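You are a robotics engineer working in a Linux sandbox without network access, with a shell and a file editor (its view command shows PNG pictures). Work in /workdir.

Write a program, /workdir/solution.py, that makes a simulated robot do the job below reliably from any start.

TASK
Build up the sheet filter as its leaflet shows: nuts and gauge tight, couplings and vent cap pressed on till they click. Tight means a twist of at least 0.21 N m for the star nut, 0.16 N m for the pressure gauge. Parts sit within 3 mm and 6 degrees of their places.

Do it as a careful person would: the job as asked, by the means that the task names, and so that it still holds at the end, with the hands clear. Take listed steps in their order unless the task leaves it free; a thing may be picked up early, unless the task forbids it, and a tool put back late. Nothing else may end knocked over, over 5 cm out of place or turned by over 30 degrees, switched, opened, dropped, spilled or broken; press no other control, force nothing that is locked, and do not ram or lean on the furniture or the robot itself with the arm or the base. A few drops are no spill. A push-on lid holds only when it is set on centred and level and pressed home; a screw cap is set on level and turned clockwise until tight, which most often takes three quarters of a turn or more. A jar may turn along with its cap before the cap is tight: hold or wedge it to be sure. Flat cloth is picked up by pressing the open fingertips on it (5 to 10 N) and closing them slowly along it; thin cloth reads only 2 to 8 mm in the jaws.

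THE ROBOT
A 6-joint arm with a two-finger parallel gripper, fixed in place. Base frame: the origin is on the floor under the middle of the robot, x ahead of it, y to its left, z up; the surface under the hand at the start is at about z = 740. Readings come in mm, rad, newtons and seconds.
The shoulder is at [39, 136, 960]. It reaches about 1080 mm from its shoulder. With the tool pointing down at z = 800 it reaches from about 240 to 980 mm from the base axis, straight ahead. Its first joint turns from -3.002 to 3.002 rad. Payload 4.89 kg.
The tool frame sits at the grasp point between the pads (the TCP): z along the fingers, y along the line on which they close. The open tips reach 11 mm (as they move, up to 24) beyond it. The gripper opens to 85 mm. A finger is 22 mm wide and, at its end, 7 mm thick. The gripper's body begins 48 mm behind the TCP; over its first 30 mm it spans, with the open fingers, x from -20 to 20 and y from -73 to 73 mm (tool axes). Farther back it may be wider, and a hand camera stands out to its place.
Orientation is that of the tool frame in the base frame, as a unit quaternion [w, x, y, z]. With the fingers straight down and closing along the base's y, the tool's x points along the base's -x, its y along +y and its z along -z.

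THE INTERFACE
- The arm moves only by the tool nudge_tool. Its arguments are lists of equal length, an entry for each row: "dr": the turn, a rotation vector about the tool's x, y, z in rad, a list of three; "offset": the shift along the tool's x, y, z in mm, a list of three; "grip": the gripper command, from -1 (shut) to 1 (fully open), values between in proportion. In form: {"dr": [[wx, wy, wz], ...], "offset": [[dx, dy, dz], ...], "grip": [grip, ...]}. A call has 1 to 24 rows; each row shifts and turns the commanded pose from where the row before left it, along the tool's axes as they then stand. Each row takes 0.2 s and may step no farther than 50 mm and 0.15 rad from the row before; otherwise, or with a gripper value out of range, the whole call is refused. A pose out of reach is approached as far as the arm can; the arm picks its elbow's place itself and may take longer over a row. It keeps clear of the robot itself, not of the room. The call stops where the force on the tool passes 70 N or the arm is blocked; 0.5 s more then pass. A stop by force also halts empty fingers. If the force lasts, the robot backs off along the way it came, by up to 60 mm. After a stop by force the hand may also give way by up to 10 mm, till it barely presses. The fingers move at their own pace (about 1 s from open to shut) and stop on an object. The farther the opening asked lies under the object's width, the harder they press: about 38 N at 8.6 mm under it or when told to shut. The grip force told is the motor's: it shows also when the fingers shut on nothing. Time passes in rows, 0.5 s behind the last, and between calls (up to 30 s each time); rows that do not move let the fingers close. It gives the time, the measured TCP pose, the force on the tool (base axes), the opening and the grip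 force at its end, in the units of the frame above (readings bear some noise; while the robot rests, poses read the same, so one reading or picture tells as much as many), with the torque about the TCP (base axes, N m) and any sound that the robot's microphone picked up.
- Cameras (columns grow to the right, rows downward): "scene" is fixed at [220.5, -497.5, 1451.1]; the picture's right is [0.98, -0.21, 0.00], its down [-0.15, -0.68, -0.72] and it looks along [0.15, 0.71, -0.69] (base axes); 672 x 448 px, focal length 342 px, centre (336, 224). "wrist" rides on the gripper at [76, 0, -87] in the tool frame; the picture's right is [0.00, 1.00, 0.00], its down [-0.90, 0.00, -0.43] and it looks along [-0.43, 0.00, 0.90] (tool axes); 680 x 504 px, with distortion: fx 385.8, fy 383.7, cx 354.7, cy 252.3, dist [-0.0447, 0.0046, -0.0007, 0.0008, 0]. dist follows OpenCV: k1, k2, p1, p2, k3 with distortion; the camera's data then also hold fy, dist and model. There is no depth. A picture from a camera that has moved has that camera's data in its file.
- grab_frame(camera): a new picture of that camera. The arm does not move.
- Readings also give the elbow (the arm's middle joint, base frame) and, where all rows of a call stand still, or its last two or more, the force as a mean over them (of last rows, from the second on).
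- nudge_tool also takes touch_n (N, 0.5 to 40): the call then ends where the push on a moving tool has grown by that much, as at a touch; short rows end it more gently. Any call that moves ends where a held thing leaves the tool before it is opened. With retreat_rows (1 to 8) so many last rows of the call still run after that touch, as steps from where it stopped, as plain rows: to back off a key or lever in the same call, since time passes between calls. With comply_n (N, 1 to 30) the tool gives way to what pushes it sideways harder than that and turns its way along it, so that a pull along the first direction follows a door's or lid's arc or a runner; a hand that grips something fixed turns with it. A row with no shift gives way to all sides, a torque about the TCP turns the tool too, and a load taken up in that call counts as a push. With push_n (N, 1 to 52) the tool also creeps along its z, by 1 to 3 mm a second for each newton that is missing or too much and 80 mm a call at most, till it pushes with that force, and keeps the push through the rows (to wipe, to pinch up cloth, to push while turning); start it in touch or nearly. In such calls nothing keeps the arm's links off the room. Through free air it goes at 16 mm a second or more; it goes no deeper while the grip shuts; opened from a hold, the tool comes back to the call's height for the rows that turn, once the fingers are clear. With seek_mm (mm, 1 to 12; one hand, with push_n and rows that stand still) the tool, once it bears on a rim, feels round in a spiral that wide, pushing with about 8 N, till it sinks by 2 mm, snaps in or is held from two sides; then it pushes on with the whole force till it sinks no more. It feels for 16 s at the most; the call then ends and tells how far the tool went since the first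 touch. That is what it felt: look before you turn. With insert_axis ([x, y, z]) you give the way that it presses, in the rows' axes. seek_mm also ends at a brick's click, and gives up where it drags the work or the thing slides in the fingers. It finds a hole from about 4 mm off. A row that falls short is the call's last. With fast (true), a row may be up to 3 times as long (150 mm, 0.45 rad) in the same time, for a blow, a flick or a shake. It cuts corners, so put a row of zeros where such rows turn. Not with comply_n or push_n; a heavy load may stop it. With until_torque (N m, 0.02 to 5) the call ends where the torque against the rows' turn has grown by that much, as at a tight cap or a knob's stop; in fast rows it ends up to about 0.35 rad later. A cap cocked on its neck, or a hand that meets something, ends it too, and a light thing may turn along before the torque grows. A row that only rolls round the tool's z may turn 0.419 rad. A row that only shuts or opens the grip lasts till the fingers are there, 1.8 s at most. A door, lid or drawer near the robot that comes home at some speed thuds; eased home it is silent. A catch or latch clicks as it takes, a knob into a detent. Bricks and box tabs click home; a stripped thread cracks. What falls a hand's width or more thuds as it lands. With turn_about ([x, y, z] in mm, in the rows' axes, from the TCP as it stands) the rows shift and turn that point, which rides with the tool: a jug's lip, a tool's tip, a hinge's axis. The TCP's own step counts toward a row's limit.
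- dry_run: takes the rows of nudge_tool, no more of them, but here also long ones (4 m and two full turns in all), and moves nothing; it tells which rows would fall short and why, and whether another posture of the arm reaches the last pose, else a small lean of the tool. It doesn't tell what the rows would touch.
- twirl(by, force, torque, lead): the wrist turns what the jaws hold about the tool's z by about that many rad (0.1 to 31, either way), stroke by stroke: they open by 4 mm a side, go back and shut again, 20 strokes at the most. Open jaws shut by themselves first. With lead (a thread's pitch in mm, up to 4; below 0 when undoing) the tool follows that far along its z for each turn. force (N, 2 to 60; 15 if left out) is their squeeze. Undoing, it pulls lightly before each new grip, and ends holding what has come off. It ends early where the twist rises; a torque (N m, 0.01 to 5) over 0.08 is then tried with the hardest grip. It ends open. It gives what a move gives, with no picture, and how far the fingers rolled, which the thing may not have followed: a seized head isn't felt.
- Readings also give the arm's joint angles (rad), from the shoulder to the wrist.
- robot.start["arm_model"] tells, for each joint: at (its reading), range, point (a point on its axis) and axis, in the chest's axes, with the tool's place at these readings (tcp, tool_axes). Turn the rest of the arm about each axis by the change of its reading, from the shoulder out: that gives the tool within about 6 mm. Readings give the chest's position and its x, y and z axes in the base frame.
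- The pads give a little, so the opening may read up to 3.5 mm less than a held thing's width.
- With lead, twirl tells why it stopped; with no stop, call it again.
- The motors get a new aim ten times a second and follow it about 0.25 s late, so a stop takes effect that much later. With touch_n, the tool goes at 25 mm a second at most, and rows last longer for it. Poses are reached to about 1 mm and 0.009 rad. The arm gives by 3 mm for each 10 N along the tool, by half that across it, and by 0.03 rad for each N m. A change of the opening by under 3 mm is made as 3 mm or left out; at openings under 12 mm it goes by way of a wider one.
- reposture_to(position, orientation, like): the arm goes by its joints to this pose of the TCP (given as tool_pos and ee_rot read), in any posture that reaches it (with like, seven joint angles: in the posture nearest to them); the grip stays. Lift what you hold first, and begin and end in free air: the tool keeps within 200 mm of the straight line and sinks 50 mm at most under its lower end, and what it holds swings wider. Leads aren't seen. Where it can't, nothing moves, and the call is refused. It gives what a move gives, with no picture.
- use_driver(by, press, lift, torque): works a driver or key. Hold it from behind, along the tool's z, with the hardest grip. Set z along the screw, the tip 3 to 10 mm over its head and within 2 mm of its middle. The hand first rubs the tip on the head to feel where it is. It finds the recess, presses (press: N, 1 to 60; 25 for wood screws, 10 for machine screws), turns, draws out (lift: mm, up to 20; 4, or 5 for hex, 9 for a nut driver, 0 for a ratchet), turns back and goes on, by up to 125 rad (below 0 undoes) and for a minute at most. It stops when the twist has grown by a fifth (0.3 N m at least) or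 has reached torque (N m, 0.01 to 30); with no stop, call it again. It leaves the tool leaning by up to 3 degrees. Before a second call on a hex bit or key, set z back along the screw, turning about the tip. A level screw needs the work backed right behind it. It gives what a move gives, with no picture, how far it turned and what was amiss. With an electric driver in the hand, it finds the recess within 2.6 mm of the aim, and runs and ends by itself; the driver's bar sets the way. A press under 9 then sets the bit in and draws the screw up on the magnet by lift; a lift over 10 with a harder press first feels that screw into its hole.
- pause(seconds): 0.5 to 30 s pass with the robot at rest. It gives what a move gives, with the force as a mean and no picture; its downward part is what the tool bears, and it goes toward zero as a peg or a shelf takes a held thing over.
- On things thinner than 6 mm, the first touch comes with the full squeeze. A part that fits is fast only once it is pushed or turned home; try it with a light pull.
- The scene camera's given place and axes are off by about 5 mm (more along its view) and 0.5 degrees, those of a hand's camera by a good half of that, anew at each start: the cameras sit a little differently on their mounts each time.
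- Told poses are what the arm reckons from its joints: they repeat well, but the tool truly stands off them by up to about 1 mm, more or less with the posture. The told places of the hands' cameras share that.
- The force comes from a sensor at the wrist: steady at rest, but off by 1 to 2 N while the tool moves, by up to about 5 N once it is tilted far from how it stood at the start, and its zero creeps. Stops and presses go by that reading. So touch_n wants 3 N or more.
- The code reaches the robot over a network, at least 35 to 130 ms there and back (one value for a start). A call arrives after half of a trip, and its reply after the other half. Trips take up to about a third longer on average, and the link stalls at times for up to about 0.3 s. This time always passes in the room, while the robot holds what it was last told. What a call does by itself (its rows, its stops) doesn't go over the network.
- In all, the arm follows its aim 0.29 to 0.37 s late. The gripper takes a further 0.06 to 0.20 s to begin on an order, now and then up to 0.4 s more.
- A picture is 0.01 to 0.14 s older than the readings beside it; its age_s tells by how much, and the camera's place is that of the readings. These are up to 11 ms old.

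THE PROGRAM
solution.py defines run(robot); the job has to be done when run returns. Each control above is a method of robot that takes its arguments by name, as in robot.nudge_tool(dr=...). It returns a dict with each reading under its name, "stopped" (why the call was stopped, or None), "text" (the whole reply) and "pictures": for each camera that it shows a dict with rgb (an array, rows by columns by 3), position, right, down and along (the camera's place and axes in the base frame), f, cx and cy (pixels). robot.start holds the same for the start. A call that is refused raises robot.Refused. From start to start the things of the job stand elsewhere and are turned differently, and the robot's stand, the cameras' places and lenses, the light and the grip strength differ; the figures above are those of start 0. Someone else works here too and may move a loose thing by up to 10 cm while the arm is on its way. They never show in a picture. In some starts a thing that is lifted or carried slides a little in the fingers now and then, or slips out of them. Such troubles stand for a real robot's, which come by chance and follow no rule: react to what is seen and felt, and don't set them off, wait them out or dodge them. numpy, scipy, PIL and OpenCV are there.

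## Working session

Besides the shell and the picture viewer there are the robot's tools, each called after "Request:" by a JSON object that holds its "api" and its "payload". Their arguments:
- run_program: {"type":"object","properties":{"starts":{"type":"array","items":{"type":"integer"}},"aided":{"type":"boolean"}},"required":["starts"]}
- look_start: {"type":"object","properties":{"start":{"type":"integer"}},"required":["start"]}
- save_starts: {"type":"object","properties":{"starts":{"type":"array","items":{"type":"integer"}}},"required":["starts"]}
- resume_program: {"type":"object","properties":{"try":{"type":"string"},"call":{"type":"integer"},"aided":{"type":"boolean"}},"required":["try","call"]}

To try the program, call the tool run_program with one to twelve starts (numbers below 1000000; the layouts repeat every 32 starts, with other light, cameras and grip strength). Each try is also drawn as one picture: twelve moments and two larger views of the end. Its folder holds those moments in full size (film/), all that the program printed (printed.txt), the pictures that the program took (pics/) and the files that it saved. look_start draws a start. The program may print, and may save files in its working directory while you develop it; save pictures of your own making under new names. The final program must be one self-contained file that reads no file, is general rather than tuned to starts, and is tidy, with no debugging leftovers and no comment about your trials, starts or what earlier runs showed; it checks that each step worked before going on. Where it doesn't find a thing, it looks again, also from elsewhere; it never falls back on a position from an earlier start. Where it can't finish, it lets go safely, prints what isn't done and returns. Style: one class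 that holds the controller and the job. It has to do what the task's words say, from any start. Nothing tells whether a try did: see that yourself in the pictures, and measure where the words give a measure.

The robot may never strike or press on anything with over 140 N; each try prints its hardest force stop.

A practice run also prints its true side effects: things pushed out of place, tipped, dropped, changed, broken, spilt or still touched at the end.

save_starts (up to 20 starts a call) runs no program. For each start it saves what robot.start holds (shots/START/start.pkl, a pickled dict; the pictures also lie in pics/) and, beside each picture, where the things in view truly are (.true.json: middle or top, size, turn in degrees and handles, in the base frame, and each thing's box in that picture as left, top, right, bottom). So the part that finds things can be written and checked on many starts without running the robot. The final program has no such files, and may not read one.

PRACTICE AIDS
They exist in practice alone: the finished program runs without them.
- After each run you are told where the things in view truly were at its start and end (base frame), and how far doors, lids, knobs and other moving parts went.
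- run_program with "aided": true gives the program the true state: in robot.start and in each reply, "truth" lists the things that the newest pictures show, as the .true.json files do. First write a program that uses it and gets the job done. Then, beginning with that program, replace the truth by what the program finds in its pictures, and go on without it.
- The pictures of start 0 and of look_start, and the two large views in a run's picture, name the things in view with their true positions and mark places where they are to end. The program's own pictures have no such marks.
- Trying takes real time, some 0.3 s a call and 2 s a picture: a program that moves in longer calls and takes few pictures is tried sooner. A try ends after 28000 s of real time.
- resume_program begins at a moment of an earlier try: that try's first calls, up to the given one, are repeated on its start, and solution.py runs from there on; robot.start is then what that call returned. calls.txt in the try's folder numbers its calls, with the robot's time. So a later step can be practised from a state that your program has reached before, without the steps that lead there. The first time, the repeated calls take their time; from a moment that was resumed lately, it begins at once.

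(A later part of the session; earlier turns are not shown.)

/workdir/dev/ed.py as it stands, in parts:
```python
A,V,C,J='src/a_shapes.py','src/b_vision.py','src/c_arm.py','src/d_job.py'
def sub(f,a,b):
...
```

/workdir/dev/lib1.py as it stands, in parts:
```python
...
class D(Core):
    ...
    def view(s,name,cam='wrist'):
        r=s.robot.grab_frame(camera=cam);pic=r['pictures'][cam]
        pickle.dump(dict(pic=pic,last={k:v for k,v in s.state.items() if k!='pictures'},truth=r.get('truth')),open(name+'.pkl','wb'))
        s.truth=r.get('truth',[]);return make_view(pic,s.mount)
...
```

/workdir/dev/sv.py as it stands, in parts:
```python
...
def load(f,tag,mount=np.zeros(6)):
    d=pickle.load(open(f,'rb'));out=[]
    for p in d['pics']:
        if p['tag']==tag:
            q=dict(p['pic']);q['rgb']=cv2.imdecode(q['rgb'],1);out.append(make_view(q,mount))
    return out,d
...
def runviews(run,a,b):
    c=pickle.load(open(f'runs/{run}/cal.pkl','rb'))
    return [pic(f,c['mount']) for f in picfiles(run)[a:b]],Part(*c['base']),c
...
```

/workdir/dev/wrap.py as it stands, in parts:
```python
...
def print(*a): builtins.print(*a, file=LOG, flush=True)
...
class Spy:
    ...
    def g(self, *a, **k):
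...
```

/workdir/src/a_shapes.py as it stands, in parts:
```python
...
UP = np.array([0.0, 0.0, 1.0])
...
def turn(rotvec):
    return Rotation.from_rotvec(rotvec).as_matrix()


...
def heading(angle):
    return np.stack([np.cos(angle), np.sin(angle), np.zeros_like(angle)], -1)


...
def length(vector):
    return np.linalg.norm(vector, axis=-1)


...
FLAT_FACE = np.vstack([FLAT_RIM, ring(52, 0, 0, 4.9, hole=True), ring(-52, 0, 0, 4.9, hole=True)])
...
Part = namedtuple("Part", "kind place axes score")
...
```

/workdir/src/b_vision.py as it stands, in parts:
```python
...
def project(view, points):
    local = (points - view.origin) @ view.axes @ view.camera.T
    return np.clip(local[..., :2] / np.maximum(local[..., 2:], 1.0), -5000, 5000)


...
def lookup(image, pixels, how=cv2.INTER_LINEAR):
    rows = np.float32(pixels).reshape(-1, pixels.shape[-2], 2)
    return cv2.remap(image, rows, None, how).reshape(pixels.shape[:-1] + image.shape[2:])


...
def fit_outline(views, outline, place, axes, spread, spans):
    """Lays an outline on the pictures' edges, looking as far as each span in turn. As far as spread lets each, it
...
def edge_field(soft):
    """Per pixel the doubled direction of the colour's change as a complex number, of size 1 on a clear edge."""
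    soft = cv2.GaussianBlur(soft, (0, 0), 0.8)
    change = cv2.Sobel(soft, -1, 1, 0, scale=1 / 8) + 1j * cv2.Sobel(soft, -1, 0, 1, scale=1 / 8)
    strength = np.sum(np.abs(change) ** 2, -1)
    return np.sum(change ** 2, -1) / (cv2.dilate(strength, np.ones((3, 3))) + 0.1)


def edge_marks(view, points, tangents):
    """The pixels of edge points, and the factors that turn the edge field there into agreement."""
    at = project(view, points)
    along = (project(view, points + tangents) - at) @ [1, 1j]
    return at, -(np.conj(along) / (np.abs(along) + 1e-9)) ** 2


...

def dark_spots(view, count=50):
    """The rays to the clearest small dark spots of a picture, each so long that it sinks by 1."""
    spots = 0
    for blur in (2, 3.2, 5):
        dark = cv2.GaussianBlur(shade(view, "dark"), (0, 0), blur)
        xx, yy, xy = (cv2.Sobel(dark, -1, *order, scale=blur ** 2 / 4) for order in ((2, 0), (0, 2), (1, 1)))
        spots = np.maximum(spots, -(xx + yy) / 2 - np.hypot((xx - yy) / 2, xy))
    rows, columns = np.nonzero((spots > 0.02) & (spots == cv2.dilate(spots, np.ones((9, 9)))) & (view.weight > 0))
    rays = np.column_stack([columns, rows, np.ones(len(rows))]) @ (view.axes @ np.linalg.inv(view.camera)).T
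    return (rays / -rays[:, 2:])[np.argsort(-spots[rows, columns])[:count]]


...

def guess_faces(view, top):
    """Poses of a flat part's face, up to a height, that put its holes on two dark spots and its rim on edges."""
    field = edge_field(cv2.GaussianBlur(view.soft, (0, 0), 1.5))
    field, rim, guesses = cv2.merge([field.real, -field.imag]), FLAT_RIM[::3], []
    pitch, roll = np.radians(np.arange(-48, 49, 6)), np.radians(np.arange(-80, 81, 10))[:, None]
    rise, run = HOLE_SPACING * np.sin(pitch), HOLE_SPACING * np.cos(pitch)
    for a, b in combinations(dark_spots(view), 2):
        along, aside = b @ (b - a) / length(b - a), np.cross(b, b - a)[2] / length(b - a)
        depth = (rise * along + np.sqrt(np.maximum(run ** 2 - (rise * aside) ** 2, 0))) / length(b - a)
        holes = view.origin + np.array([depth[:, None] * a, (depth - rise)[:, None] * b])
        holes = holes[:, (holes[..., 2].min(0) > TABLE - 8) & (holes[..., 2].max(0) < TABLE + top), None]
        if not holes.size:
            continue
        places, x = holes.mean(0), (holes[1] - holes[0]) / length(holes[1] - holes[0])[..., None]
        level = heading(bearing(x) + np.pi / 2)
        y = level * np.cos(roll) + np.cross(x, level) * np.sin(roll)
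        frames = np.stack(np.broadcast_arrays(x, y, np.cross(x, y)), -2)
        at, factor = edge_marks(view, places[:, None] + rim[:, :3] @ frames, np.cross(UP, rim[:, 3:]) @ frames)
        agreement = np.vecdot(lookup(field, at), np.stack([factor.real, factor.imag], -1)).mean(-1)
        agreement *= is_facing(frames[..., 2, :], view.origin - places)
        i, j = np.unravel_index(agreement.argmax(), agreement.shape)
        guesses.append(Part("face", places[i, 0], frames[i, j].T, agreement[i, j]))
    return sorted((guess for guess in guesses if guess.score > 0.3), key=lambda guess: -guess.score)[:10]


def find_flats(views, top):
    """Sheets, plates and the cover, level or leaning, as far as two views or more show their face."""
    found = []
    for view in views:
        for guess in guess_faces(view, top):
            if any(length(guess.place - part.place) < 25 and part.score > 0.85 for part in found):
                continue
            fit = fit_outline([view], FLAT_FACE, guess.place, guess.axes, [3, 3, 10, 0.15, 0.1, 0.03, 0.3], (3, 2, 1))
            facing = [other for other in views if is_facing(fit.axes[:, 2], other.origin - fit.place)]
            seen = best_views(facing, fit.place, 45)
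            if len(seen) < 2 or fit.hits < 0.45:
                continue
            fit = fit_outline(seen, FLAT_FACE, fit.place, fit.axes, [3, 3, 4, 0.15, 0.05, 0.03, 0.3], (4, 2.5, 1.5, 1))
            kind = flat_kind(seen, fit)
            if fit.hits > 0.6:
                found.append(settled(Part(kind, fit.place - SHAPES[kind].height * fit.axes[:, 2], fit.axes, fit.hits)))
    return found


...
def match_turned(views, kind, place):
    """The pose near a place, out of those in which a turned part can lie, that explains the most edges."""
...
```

View /workdir/dev/o.png

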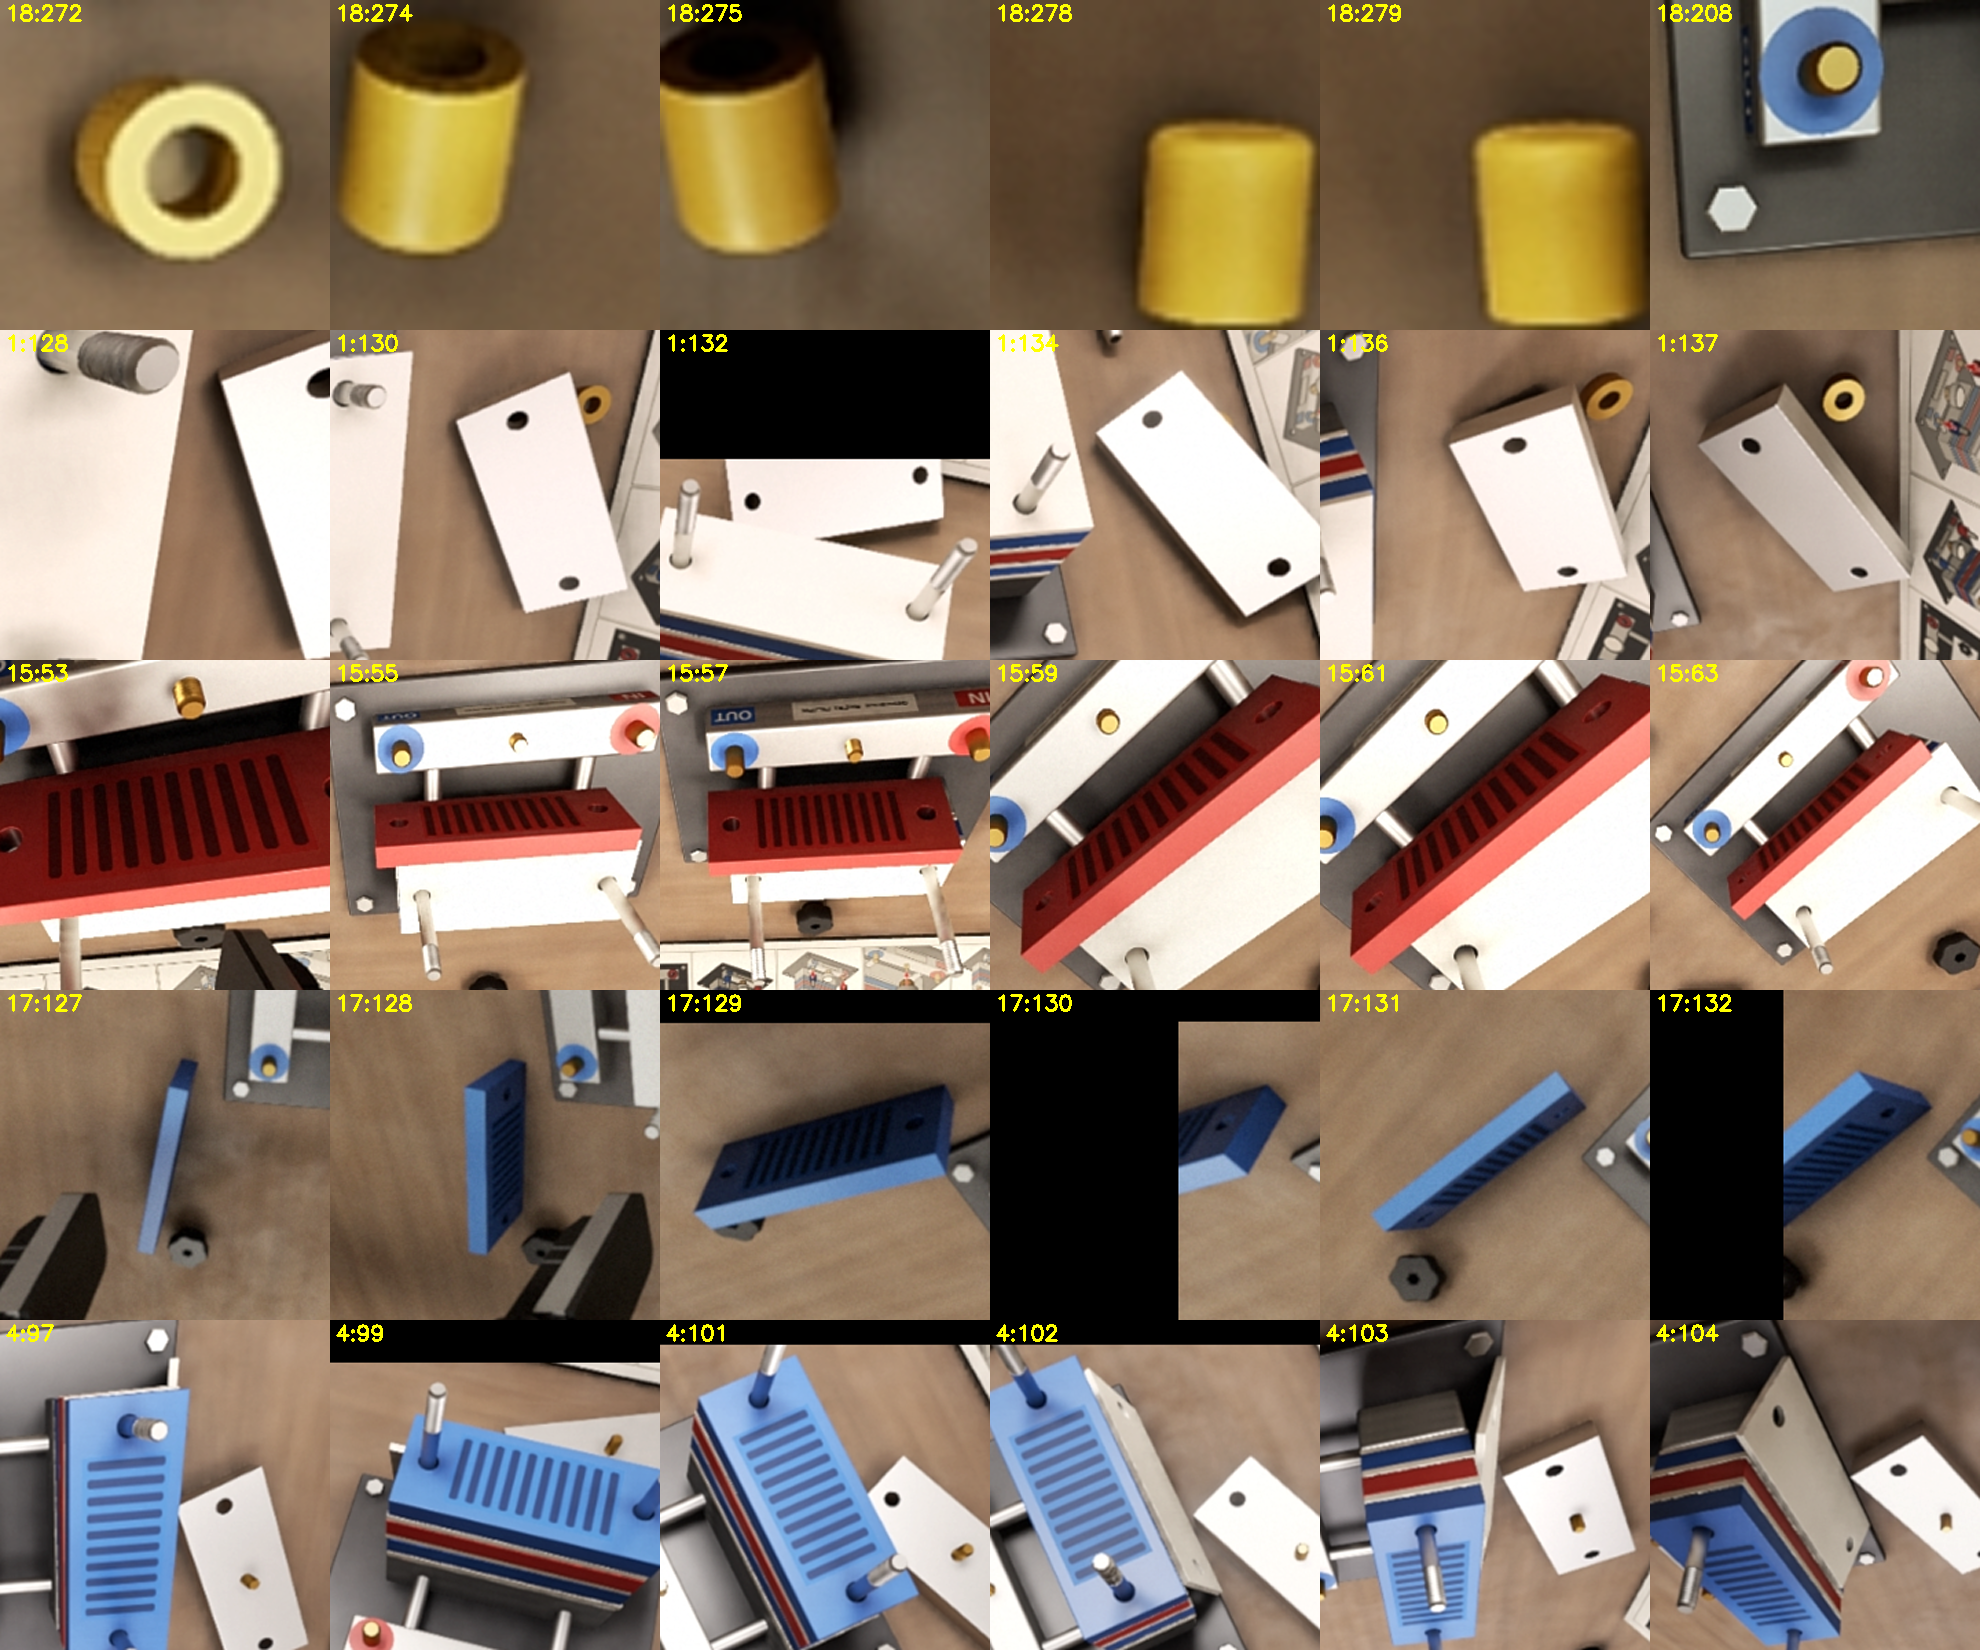

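```bash
cd /workdir && export OMP_NUM_THREADS=1 && cat > dev/t.py <<'EOF'
from dev.sv import *
c=pickle.load(open('runs/030_start18/cal.pkl','rb'));B=Part(*c['base'])
for k in range(272,288,2):
    print(k,[(((t['centre']-B.place)@B.axes).round(1).tolist(),t['tilt'],t['yaw']) for t in c['truth'][k] or [] if t['name']=='vent cap'])
V,B,c=runviews('030_start18',274,276)
p=match_turned(V,'vent cap',B.place+B.axes@[-108,106,8]);print(p.axes[:,2],p.score,((p.place-B.place)@B.axes))
print([t for t in c['truth'][274] if t['name']=='vent cap'], (V[0].origin-B.place)@B.axes, B.axes[:,0])
EOF
python -m dev.t;  python -m dev.crop 030 18:276,277:-73,100,9:35 18:280,281:33,100,9:35 18:274,275:-108,108,8:45 18:278,279:-37,106,8:45
```

```text
272 [([-221.6, 89.4, 9.0], 180, 98.0)]
274 [([-109.9, 99.3, 8.0], 89, 63.0)]
276 [([-73.1, 100.7, 9.0], 180, -6.0)]
278 [([-44.1, 101.4, 8.0], 87, -156.0)]
280 [([32.2, 100.0, 9.0], 180, -83.0)]
282 [([171.5, -5.5, 8.0], 88, 159.0)]
284 [([206.1, -3.3, 9.0], 180, -112.0)]
286 [([209.0, -3.3, 8.0], 87, -152.0)]
[-0.87  0.5   0.  ] 0.536562448043537 [-101.57  101.54    7.  ]
[{'name': 'vent cap', 'centre': [590.0, 462.0, 748.0], 'size': [16.0, 16.0, 18.0], 'yaw': 63.0, 'tilt': 89, 'foot_top_z': [737.0, 759.0]}] [-201.9    25.19  190.67] [ 0.71 -0.71  0.  ]
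```

View /workdir/dev/o.png

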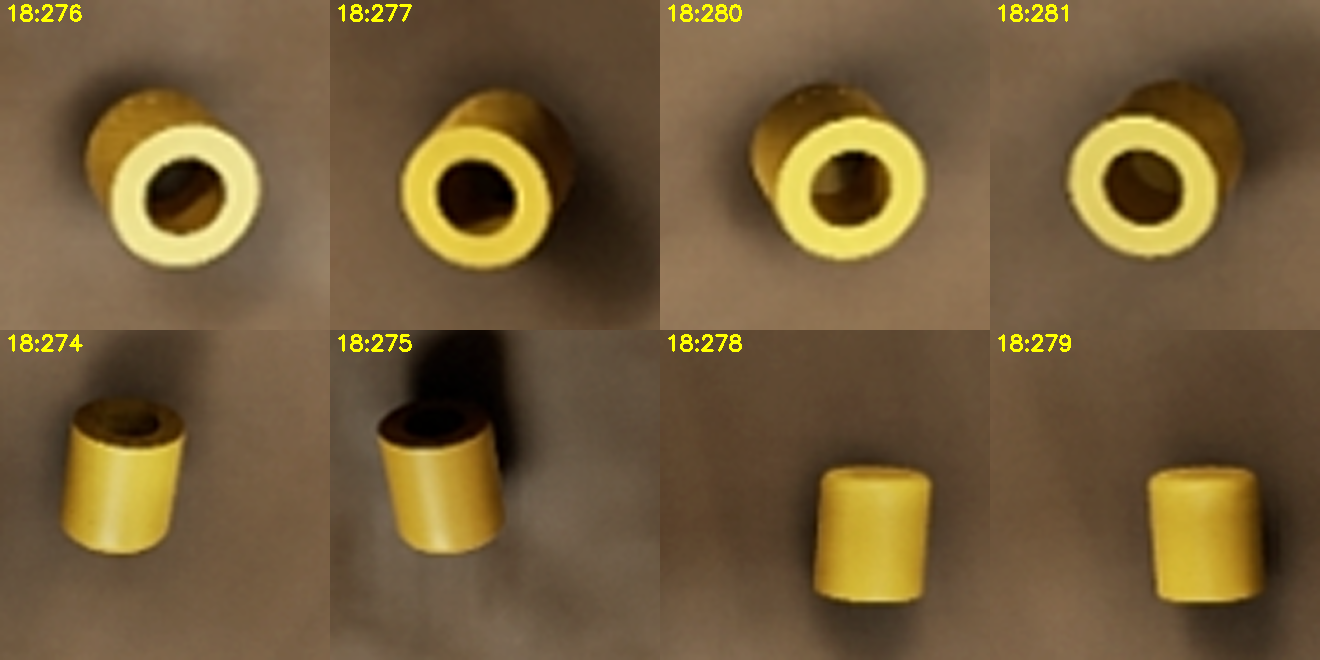

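```bash
cd /workdir && export OMP_NUM_THREADS=1 && cat > dev/t.py <<'EOF'
from dev.sv import *
for s,a,b,name,c0 in ((15,53,100,'filter plate',[11,-36,51]),(17,125,165,'filter plate',[137,-139,26]),(4,95,135,'filter sheet',[-14,38,33])):
    V,B,c=runviews(f'030_start{s}',a,b);ctr=B.place+B.axes@c0
    t=min((t for T in c['truth'][a:b] for t in T or [] if t['name']==name),key=lambda t:length(t['centre']-ctr));ctr=np.array(t['centre']);print(t)
    x=heading(np.radians(t['yaw']));n=np.cross(UP,x);h=6 if 'plate' in name else 2
    for k,v in enumerate(V):
        sight=v.origin-ctr;ti=np.radians(t['tilt']);nn=n*np.sign(n@sight)*np.sin(ti)+UP*np.cos(ti);f=nn@sight/length(sight)
        holes=ctr+nn*h+np.array([[52],[-52]])*x;px=project(v,holes)
        if f<.3 or (lookup(v.weight,px[None])<=0).any():continue
        sp=project(v,v.origin+100*dark_spots(v,400));d=length(sp[:,None]-px)
        G=[g for g in guess_faces(v,144) if length(g.place-ctr)<25]
        fit=fit_outline([v],FLAT_FACE,ctr+nn*h,np.column_stack([x,np.cross(nn,x),nn]),[3,3,10,.15,.1,.03,.3],(3,2,1))
        print(a+k,f'facing {f:.2f} dist {length(sight):.0f} rank',d.argmin(0),'px',d.min(0).round(1),'guess',[(round(float(g.score),2),round(float(length(g.place-ctr)))) for g in G[:2]],f'true-start hits {fit.hits:.2f}')
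EOF
python -m dev.t
```

```text
{'name': 'filter plate', 'centre': [580.0, 281.0, 791.0], 'size': [130.0, 52.0, 12.0], 'yaw': 135.0, 'tilt': 90, 'foot_top_z': [765.0, 817.0]}
53 facing 0.81 dist 178 rank [8 3] px [5.6 6. ] guess [(0.34, 10)] true-start hits 0.98
54 facing 0.65 dist 182 rank [0 2] px [5.4 6.2] guess [] true-start hits 0.97
55 facing 0.44 dist 302 rank [ 50 125] px [4.4 3.8] guess [] true-start hits 0.97
56 facing 0.39 dist 304 rank [212  28] px [4.6 3.4] guess [] true-start hits 0.97
57 facing 0.75 dist 306 rank [16 20] px [1.3 3.3] guess [(0.38, 8)] true-start hits 0.97
58 facing 0.70 dist 309 rank [22 12] px [3.5 3.2] guess [(0.43, 8)] true-start hits 0.99
59 facing 0.40 dist 206 rank [69 46] px [8.5 5.5] guess [(0.38, 17), (0.37, 14)] true-start hits 0.98
61 facing 0.40 dist 206 rank [61 41] px [7.7 6.9] guess [(0.39, 14), (0.38, 23)] true-start hits 0.96
63 facing 0.33 dist 335 rank [43 71] px [9.3 3.7] guess [(0.43, 20), (0.37, 21)] true-start hits 0.76
65 facing 0.73 dist 337 rank [25 26] px [2.4 2.8] guess [(0.48, 13)] true-start hits 0.97
66 facing 0.62 dist 336 rank [42 21] px [3.9 3.8] guess [(0.43, 21)] true-start hits 0.95
68 facing 0.40 dist 341 rank [86 53] px [3.1 3.8] guess [] true-start hits 0.68
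70 facing 0.40 dist 341 rank [ 53 108] px [4.  3.9] guess [] true-start hits 0.56
71 facing 0.34 dist 427 rank [44 25] px [3.7 2.7] guess [(0.38, 13), (0.34, 12)] true-start hits 0.81
77 facing 0.40 dist 411 rank [198  71] px [2.7 2.3] guess [] true-start hits 0.84
92 facing 0.68 dist 317 rank [37 28] px [2.6 3.5] guess [(0.43, 11)] true-start hits 0.99
93 facing 0.55 dist 326 rank [37 17] px [3.7 3.7] guess [] true-start hits 0.99
95 facing 0.43 dist 355 rank [84 88] px [0.9 8.1] guess [] true-start hits 0.61
97 facing 0.37 dist 363 rank [ 37 115] px [5.6 4.7] guess [] true-start hits 0.53
98 facing 0.35 dist 429 rank [75 20] px [4.7 3.1] guess [(0.38, 15), (0.37, 21)] true-start hits 0.87
{'name': 'filter plate', 'centre': [633.0, 226.0, 766.0], 'size': [130.0, 52.0, 12.0], 'yaw': -55.0, 'tilt': 90, 'foot_top_z': [740.0, 792.0]}
129 facing 0.47 dist 304 rank [38 12] px [5.3 4.5] guess [] true-start hits 0.93
134 facing 0.41 dist 500 rank [49 41] px [1.2 1.7] guess [] true-start hits 0.79
137 facing 0.50 dist 471 rank [11  5] px [6.9 6.8] guess [(0.5, 16), (0.42, 14)] true-start hits 0.98
138 facing 0.42 dist 455 rank [31 30] px [12.2  7.1] guess [(0.4, 23)] true-start hits 0.93
154 facing 0.44 dist 330 rank [48 25] px [4.9 3.5] guess [] true-start hits 0.96
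157 facing 0.42 dist 441 rank [47 71] px [2.5 3.5] guess [] true-start hits 0.94
159 facing 0.40 dist 516 rank [83 17] px [1.2 0.6] guess [] true-start hits 0.82
162 facing 0.51 dist 465 rank [32 11] px [5.5 6.8] guess [(0.43, 24), (0.39, 18)] true-start hits 0.98
163 facing 0.32 dist 430 rank [39 43] px [12.8  5.4] guess [(0.44, 16), (0.37, 13)] true-start hits 0.90
{'name': 'filter sheet', 'centre': [756.0, 421.0, 773.0], 'size': [130.0, 52.0, 4.0], 'yaw': -45.0, 'tilt': 70, 'foot_top_z': [748.0, 798.0]}
95 facing 0.68 dist 204 rank [35  2] px [13.2  9.6] guess [] true-start hits 0.19
96 facing 0.40 dist 184 rank [13 61] px [9.1 8.7] guess [] true-start hits 0.87
97 facing 0.63 dist 331 rank [55  2] px [3.5 7.1] guess [] true-start hits 0.20
98 facing 0.46 dist 313 rank [ 77 141] px [3.6 3.4] guess [] true-start hits 0.96
99 facing 0.86 dist 349 rank [72  2] px [13.9 13.3] guess [] true-start hits 0.53
100 facing 0.75 dist 350 rank [11 79] px [ 4.4 18.7] guess [] true-start hits 0.50
101 facing 0.72 dist 343 rank [123  50] px [ 9.7 14.3] guess [] true-start hits 0.38
102 facing 0.36 dist 330 rank [182 120] px [3.9 3.2] guess [] true-start hits 0.39
103 facing 0.36 dist 324 rank [100  45] px [13.8 14.2] guess [] true-start hits 0.17
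104 facing 0.53 dist 308 rank [42  7] px [3.7 3.2] guess [(0.64, 9), (0.32, 15)] true-start hits 0.96
110 facing 0.71 dist 537 rank [73  2] px [11.2  5.1] guess [] true-start hits 0.46
115 facing 0.61 dist 420 rank [118 126] px [3.7 6.6] guess [] true-start hits 0.24
118 facing 0.47 dist 424 rank [148 250] px [14.   4.4] guess [] true-start hits 0.29
119 facing 0.62 dist 395 rank [178 184] px [ 6.1 19.3] guess [] true-start hits 0.15
121 facing 0.94 dist 387 rank [141  49] px [10.7 19.5] guess [] true-start hits 0.34
122 facing 0.87 dist 377 rank [139  10] px [3.5 6.1] guess [] true-start hits 0.48
123 facing 0.58 dist 371 rank [102 105] px [ 9.5 17.6] guess [] true-start hits 0.12
124 facing 0.44 dist 358 rank [186  34] px [ 5.9 13. ] guess [] true-start hits 0.37
125 facing 0.48 dist 356 rank [121  42] px [ 3.3 10. ] guess [] true-start hits 0.35
126 facing 0.40 dist 340 rank [73 64] px [3.4 6.8] guess [] true-start hits 0.96
128 facing 0.89 dist 588 rank [70  1] px [2.8 5.4] guess [] true-start hits 0.42
133 facing 0.75 dist 452 rank [145   5] px [6.5 6.7] guess [] true-start hits 0.49
```

```bash
cd /workdir && export OMP_NUM_THREADS=1 && cat > dev/t.py <<'EOF'
from dev.sv import *
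cases=[]
for run,s,a,b,name,c0 in (('030',15,53,100,'filter plate',[11,-36,51]),('030',17,125,165,'filter plate',[137,-139,26]),('030',4,95,135,'filter sheet',[-14,38,33]),('029',8,86,125,'filter plate',[-10,-42,51]),('029',3,56,100,'filter plate',[24,-38,47]),('029',8,347,384,'filter sheet',[-69,-52,53]),('029',20,123,170,'filter sheet',[-68,-44,49])):
    V,B,c=runviews(f'{run}_start{s}',a,b);ctr=B.place+B.axes@c0
    t=min((t for T in c['truth'][a:b] for t in T or [] if t['name']==name),key=lambda t:length(t['centre']-ctr));ctr=np.array(t['centre'])
    x=heading(np.radians(t['yaw']));n=np.cross(UP,x);h=6 if 'plate' in name else 2
    for k,v in enumerate(V):
      for sg in (1,-1):
        sight=v.origin-ctr;ti=np.radians(min(t['tilt'],180-t['tilt']));nn=n*sg*np.sin(ti)+UP*np.cos(ti);f=nn@sight/length(sight)
        holes=ctr+nn*h+np.array([[52],[-52]])*x;px=project(v,holes)
        if f<.35 or (lookup(v.weight,px[None])<=0).any():continue
        fit=fit_outline([v],FLAT_FACE,ctr+nn*h,np.column_stack([x,np.cross(nn,x),nn]),[3,3,10,.15,.1,.03,.3],(3,2,1))
        if fit.hits>.75 and length(fit.place-ctr-nn*h)<6:cases.append((f'{run}_start{s}',a+k,fit.place,fit.axes,f,fit.hits))
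    print(run,s,len(cases))
pickle.dump(cases,open('dev/steep.pkl','wb'))
EOF
python -m dev.t; cat > dev/t2.py <<'EOF'
from dev.sv import *
import inspect as I
cases=pickle.load(open('dev/steep.pkl','rb'));src=open('src/b_vision.py').read();src=src[src.index('def guess_faces'):src.index('def find_flats')]
def variant(blur,thr,n):
    exec(src.replace('(0, 0), 1.5',f'(0, 0), {blur}').replace('-80, 81','-100, 101').replace('> 0.3)',f'> {thr})').replace('[:10]',f'[:{n}]'),globals())
rng=np.random.default_rng(0)
def climb(view,field,g):
    place,axes=g.place,g.axes;rim=FLAT_FACE[::2]
    for k,sc in enumerate((1,.7,.5,.35,.25)):
        d=rng.normal(size=(150,6))*sc;d[0]=0;ray=(place-view.origin)/length(place-view.origin)
        P=place+2.5*d[:,:3]+ray*rng.normal(size=(150,1))*6*sc*(np.arange(150)>0)[:,None];A=axes@turn(d[:,3:]*[.1,.06,.03]);F=np.swapaxes(A,1,2)
        at,fa=edge_marks(view,P[:,None]+rim[:,:3]@F,np.cross(UP,rim[:,3:])@F);ag=np.vecdot(lookup(field,at),np.stack([fa.real,fa.imag],-1)).mean(-1)
        j=ag.argmax();place,axes=P[j],A[j]
    return g._replace(place=place,axes=axes,score=ag[j])
res={}
for run,k,place,axes,f,h in cases[int(sys.argv[1])::2]:
    v=runviews(run,k,k+1)[0][0];fld=edge_field(cv2.GaussianBlur(v.soft,(0,0),1.5));fld=cv2.merge([fld.real,-fld.imag])
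    for blur in (1.5,3):
        variant(blur,.22,20);G=guess_faces(v,144)
        for name,spread,spans,cl in (('old',[3,3,10,.15,.1,.03,.3],(3,2,1),0),('wide',[5,5,15,.25,.15,.05,.3],(7,5,3,2,1),0),('climb',[3,3,10,.15,.1,.03,.3],(3,2,1),1)):
            rank=99
            for i,g in enumerate(G):
                if length(g.place-place)>45:continue
                g=climb(v,fld,g) if cl else g
                fit=fit_outline([v],FLAT_FACE,g.place,g.axes,spread,spans)
                if length(fit.place-place)<7 and fit.hits>.7:rank=i;break
            res.setdefault((blur,name),[]).append(rank)
for k,r in res.items():r=np.array(r);print(k,len(r),(r<5).sum(),(r<10).sum(),(r<20).sum())
EOF
(python -m dev.t2 0 > dev/ef0.txt & python -m dev.t2 1 > dev/ef1.txt; wait); paste dev/ef0.txt dev/ef1.txt
```

```text
030 15 13
030 17 21
030 4 25
029 8 45
029 3 49
029 8 61
029 20 65
(1.5, 'old') 33 8 9 9	(1.5, 'old') 32 10 10 10
(1.5, 'wide') 33 11 12 12	(1.5, 'wide') 32 13 13 13
(1.5, 'climb') 33 9 9 9	(1.5, 'climb') 32 10 10 10
(3, 'old') 33 11 11 11	(3, 'old') 32 14 14 14
(3, 'wide') 33 14 14 14	(3, 'wide') 32 17 17 18
(3, 'climb') 33 11 11 11	(3, 'climb') 32 13 13 14
```

```bash
cd /workdir && export OMP_NUM_THREADS=1 && cat > dev/t2.py <<'EOF'
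from dev.sv import *
cases=pickle.load(open('dev/steep.pkl','rb'));src=open('src/b_vision.py').read();src=src[src.index('def dark_spots'):src.index('def find_flats')]
def variant(blur,cnt,bl):
    exec(src.replace('(0, 0), 1.5',f'(0, 0), {blur}').replace('-80, 81','-100, 101').replace('> 0.3)',f'> .22)').replace('[:10]',f'[:20]').replace('count=50',f'count={cnt}').replace('(2, 3.2, 5)',bl),globals())
res={}
for run,k,place,axes,f,h in cases[int(sys.argv[1])::2]:
    v=runviews(run,k,k+1)[0][0];row=[]
    for key in ((3,50,'(2, 3.2, 5)'),(3,90,'(2, 3.2, 5)'),(4.5,50,'(2, 3.2, 5)'),(3,50,'(3.2, 5, 7)')):
        variant(*key);G=guess_faces(v,144);rank=99
        for i,g in enumerate(G):
            if length(g.place-place)>45:continue
            fit=fit_outline([v],FLAT_FACE,g.place,g.axes,[5,5,15,.25,.15,.05,.3],(7,5,3,2,1))
            if length(fit.place-place)<7 and fit.hits>.7:rank=i;break
        res.setdefault(key,[]).append(rank);row.append(rank)
    if row[0]>20:print(run,k,round(f,2),round(h,2),row,[(round(float(g.score),2),round(float(length(g.place-place)))) for g in G if length(g.place-place)<45][:3])
for k,r in res.items():r=np.array(r);print(k,len(r),(r<5).sum(),(r<10).sum(),(r<20).sum())
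EOF
(python -m dev.t2 0 > dev/ef0.txt & python -m dev.t2 1 > dev/ef1.txt; wait); cat dev/ef0.txt dev/ef1.txt
```

```text
030_start15 55 0.44 0.97 [99, 99, 99, 99] [(0.39, 22), (0.3, 14), (0.29, 37)]
030_start15 59 0.4 0.98 [99, 1, 99, 99] [(0.48, 45), (0.43, 40), (0.43, 30)]
030_start15 77 0.4 0.84 [99, 99, 99, 99] [(0.33, 34), (0.3, 36), (0.29, 29)]
030_start17 138 0.42 0.93 [99, 99, 99, 99] [(0.46, 35), (0.43, 33), (0.41, 17)]
030_start17 157 0.42 0.94 [99, 99, 99, 99] []
030_start17 162 0.51 0.98 [99, 99, 99, 99] [(0.49, 30), (0.35, 28)]
030_start4 98 0.46 0.96 [99, 99, 99, 99] []
030_start4 126 0.4 0.96 [99, 99, 99, 99] []
029_start8 95 0.92 0.81 [99, 99, 2, 99] [(0.52, 13), (0.27, 42)]
029_start8 104 0.42 0.76 [99, 5, 99, 99] []
029_start8 110 0.69 0.92 [99, 99, 99, 99] [(0.51, 27), (0.32, 38), (0.3, 38)]
029_start8 113 0.79 0.87 [99, 99, 99, 99] [(0.58, 4), (0.41, 28), (0.35, 40)]
029_start8 115 0.67 0.84 [99, 99, 99, 99] [(0.51, 26), (0.38, 31), (0.38, 22)]
029_start3 61 0.58 0.81 [99, 99, 99, 99] [(0.4, 40), (0.37, 42), (0.37, 31)]
029_start3 94 0.6 0.78 [99, 99, 1, 99] [(0.51, 3), (0.39, 28), (0.38, 39)]
029_start8 352 0.67 0.97 [99, 2, 99, 99] [(0.23, 34)]
029_start8 362 0.74 0.88 [99, 99, 99, 99] []
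029_start8 375 0.69 0.91 [99, 0, 99, 0] [(0.56, 3)]
029_start8 378 0.73 0.84 [99, 99, 99, 99] []
(3, 50, '(2, 3.2, 5)') 33 14 14 14
(3, 90, '(2, 3.2, 5)') 33 17 18 18
(4.5, 50, '(2, 3.2, 5)') 33 13 14 14
(3, 50, '(3.2, 5, 7)') 33 13 13 13
030_start15 56 0.39 0.97 [99, 2, 99, 99] [(0.45, 44), (0.43, 41), (0.4, 31)]
030_start15 61 0.4 0.96 [99, 99, 99, 99] [(0.41, 30), (0.41, 41), (0.4, 26)]
030_start17 137 0.5 0.98 [99, 99, 99, 99] [(0.49, 25), (0.47, 18), (0.46, 32)]
030_start17 159 0.4 0.82 [99, 2, 99, 99] []
030_start4 96 0.4 0.87 [99, 0, 99, 99] [(0.24, 30)]
029_start8 90 0.35 0.92 [99, 2, 99, 99] [(0.51, 30)]
029_start8 96 0.83 0.9 [99, 99, 99, 99] [(0.63, 41), (0.51, 39), (0.37, 19)]
029_start8 103 0.51 0.81 [99, 1, 99, 99] []
029_start8 114 0.48 0.96 [99, 99, 99, 99] [(0.29, 18), (0.22, 17)]
029_start8 117 0.49 0.91 [99, 99, 99, 99] [(0.26, 26)]
029_start8 119 0.67 0.88 [99, 99, 99, 99] [(0.49, 26), (0.38, 26), (0.38, 19)]
029_start3 58 0.53 0.84 [99, 99, 99, 99] [(0.38, 37), (0.36, 45), (0.31, 40)]
029_start8 351 0.38 0.94 [99, 99, 99, 99] []
029_start20 157 0.79 0.78 [99, 99, 99, 99] [(0.43, 27), (0.37, 6), (0.34, 44)]
(3, 50, '(2, 3.2, 5)') 32 17 17 18
(3, 90, '(2, 3.2, 5)') 32 21 21 22
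(4.5, 50, '(2, 3.2, 5)') 32 17 17 17
(3, 50, '(3.2, 5, 7)') 32 16 16 16
```

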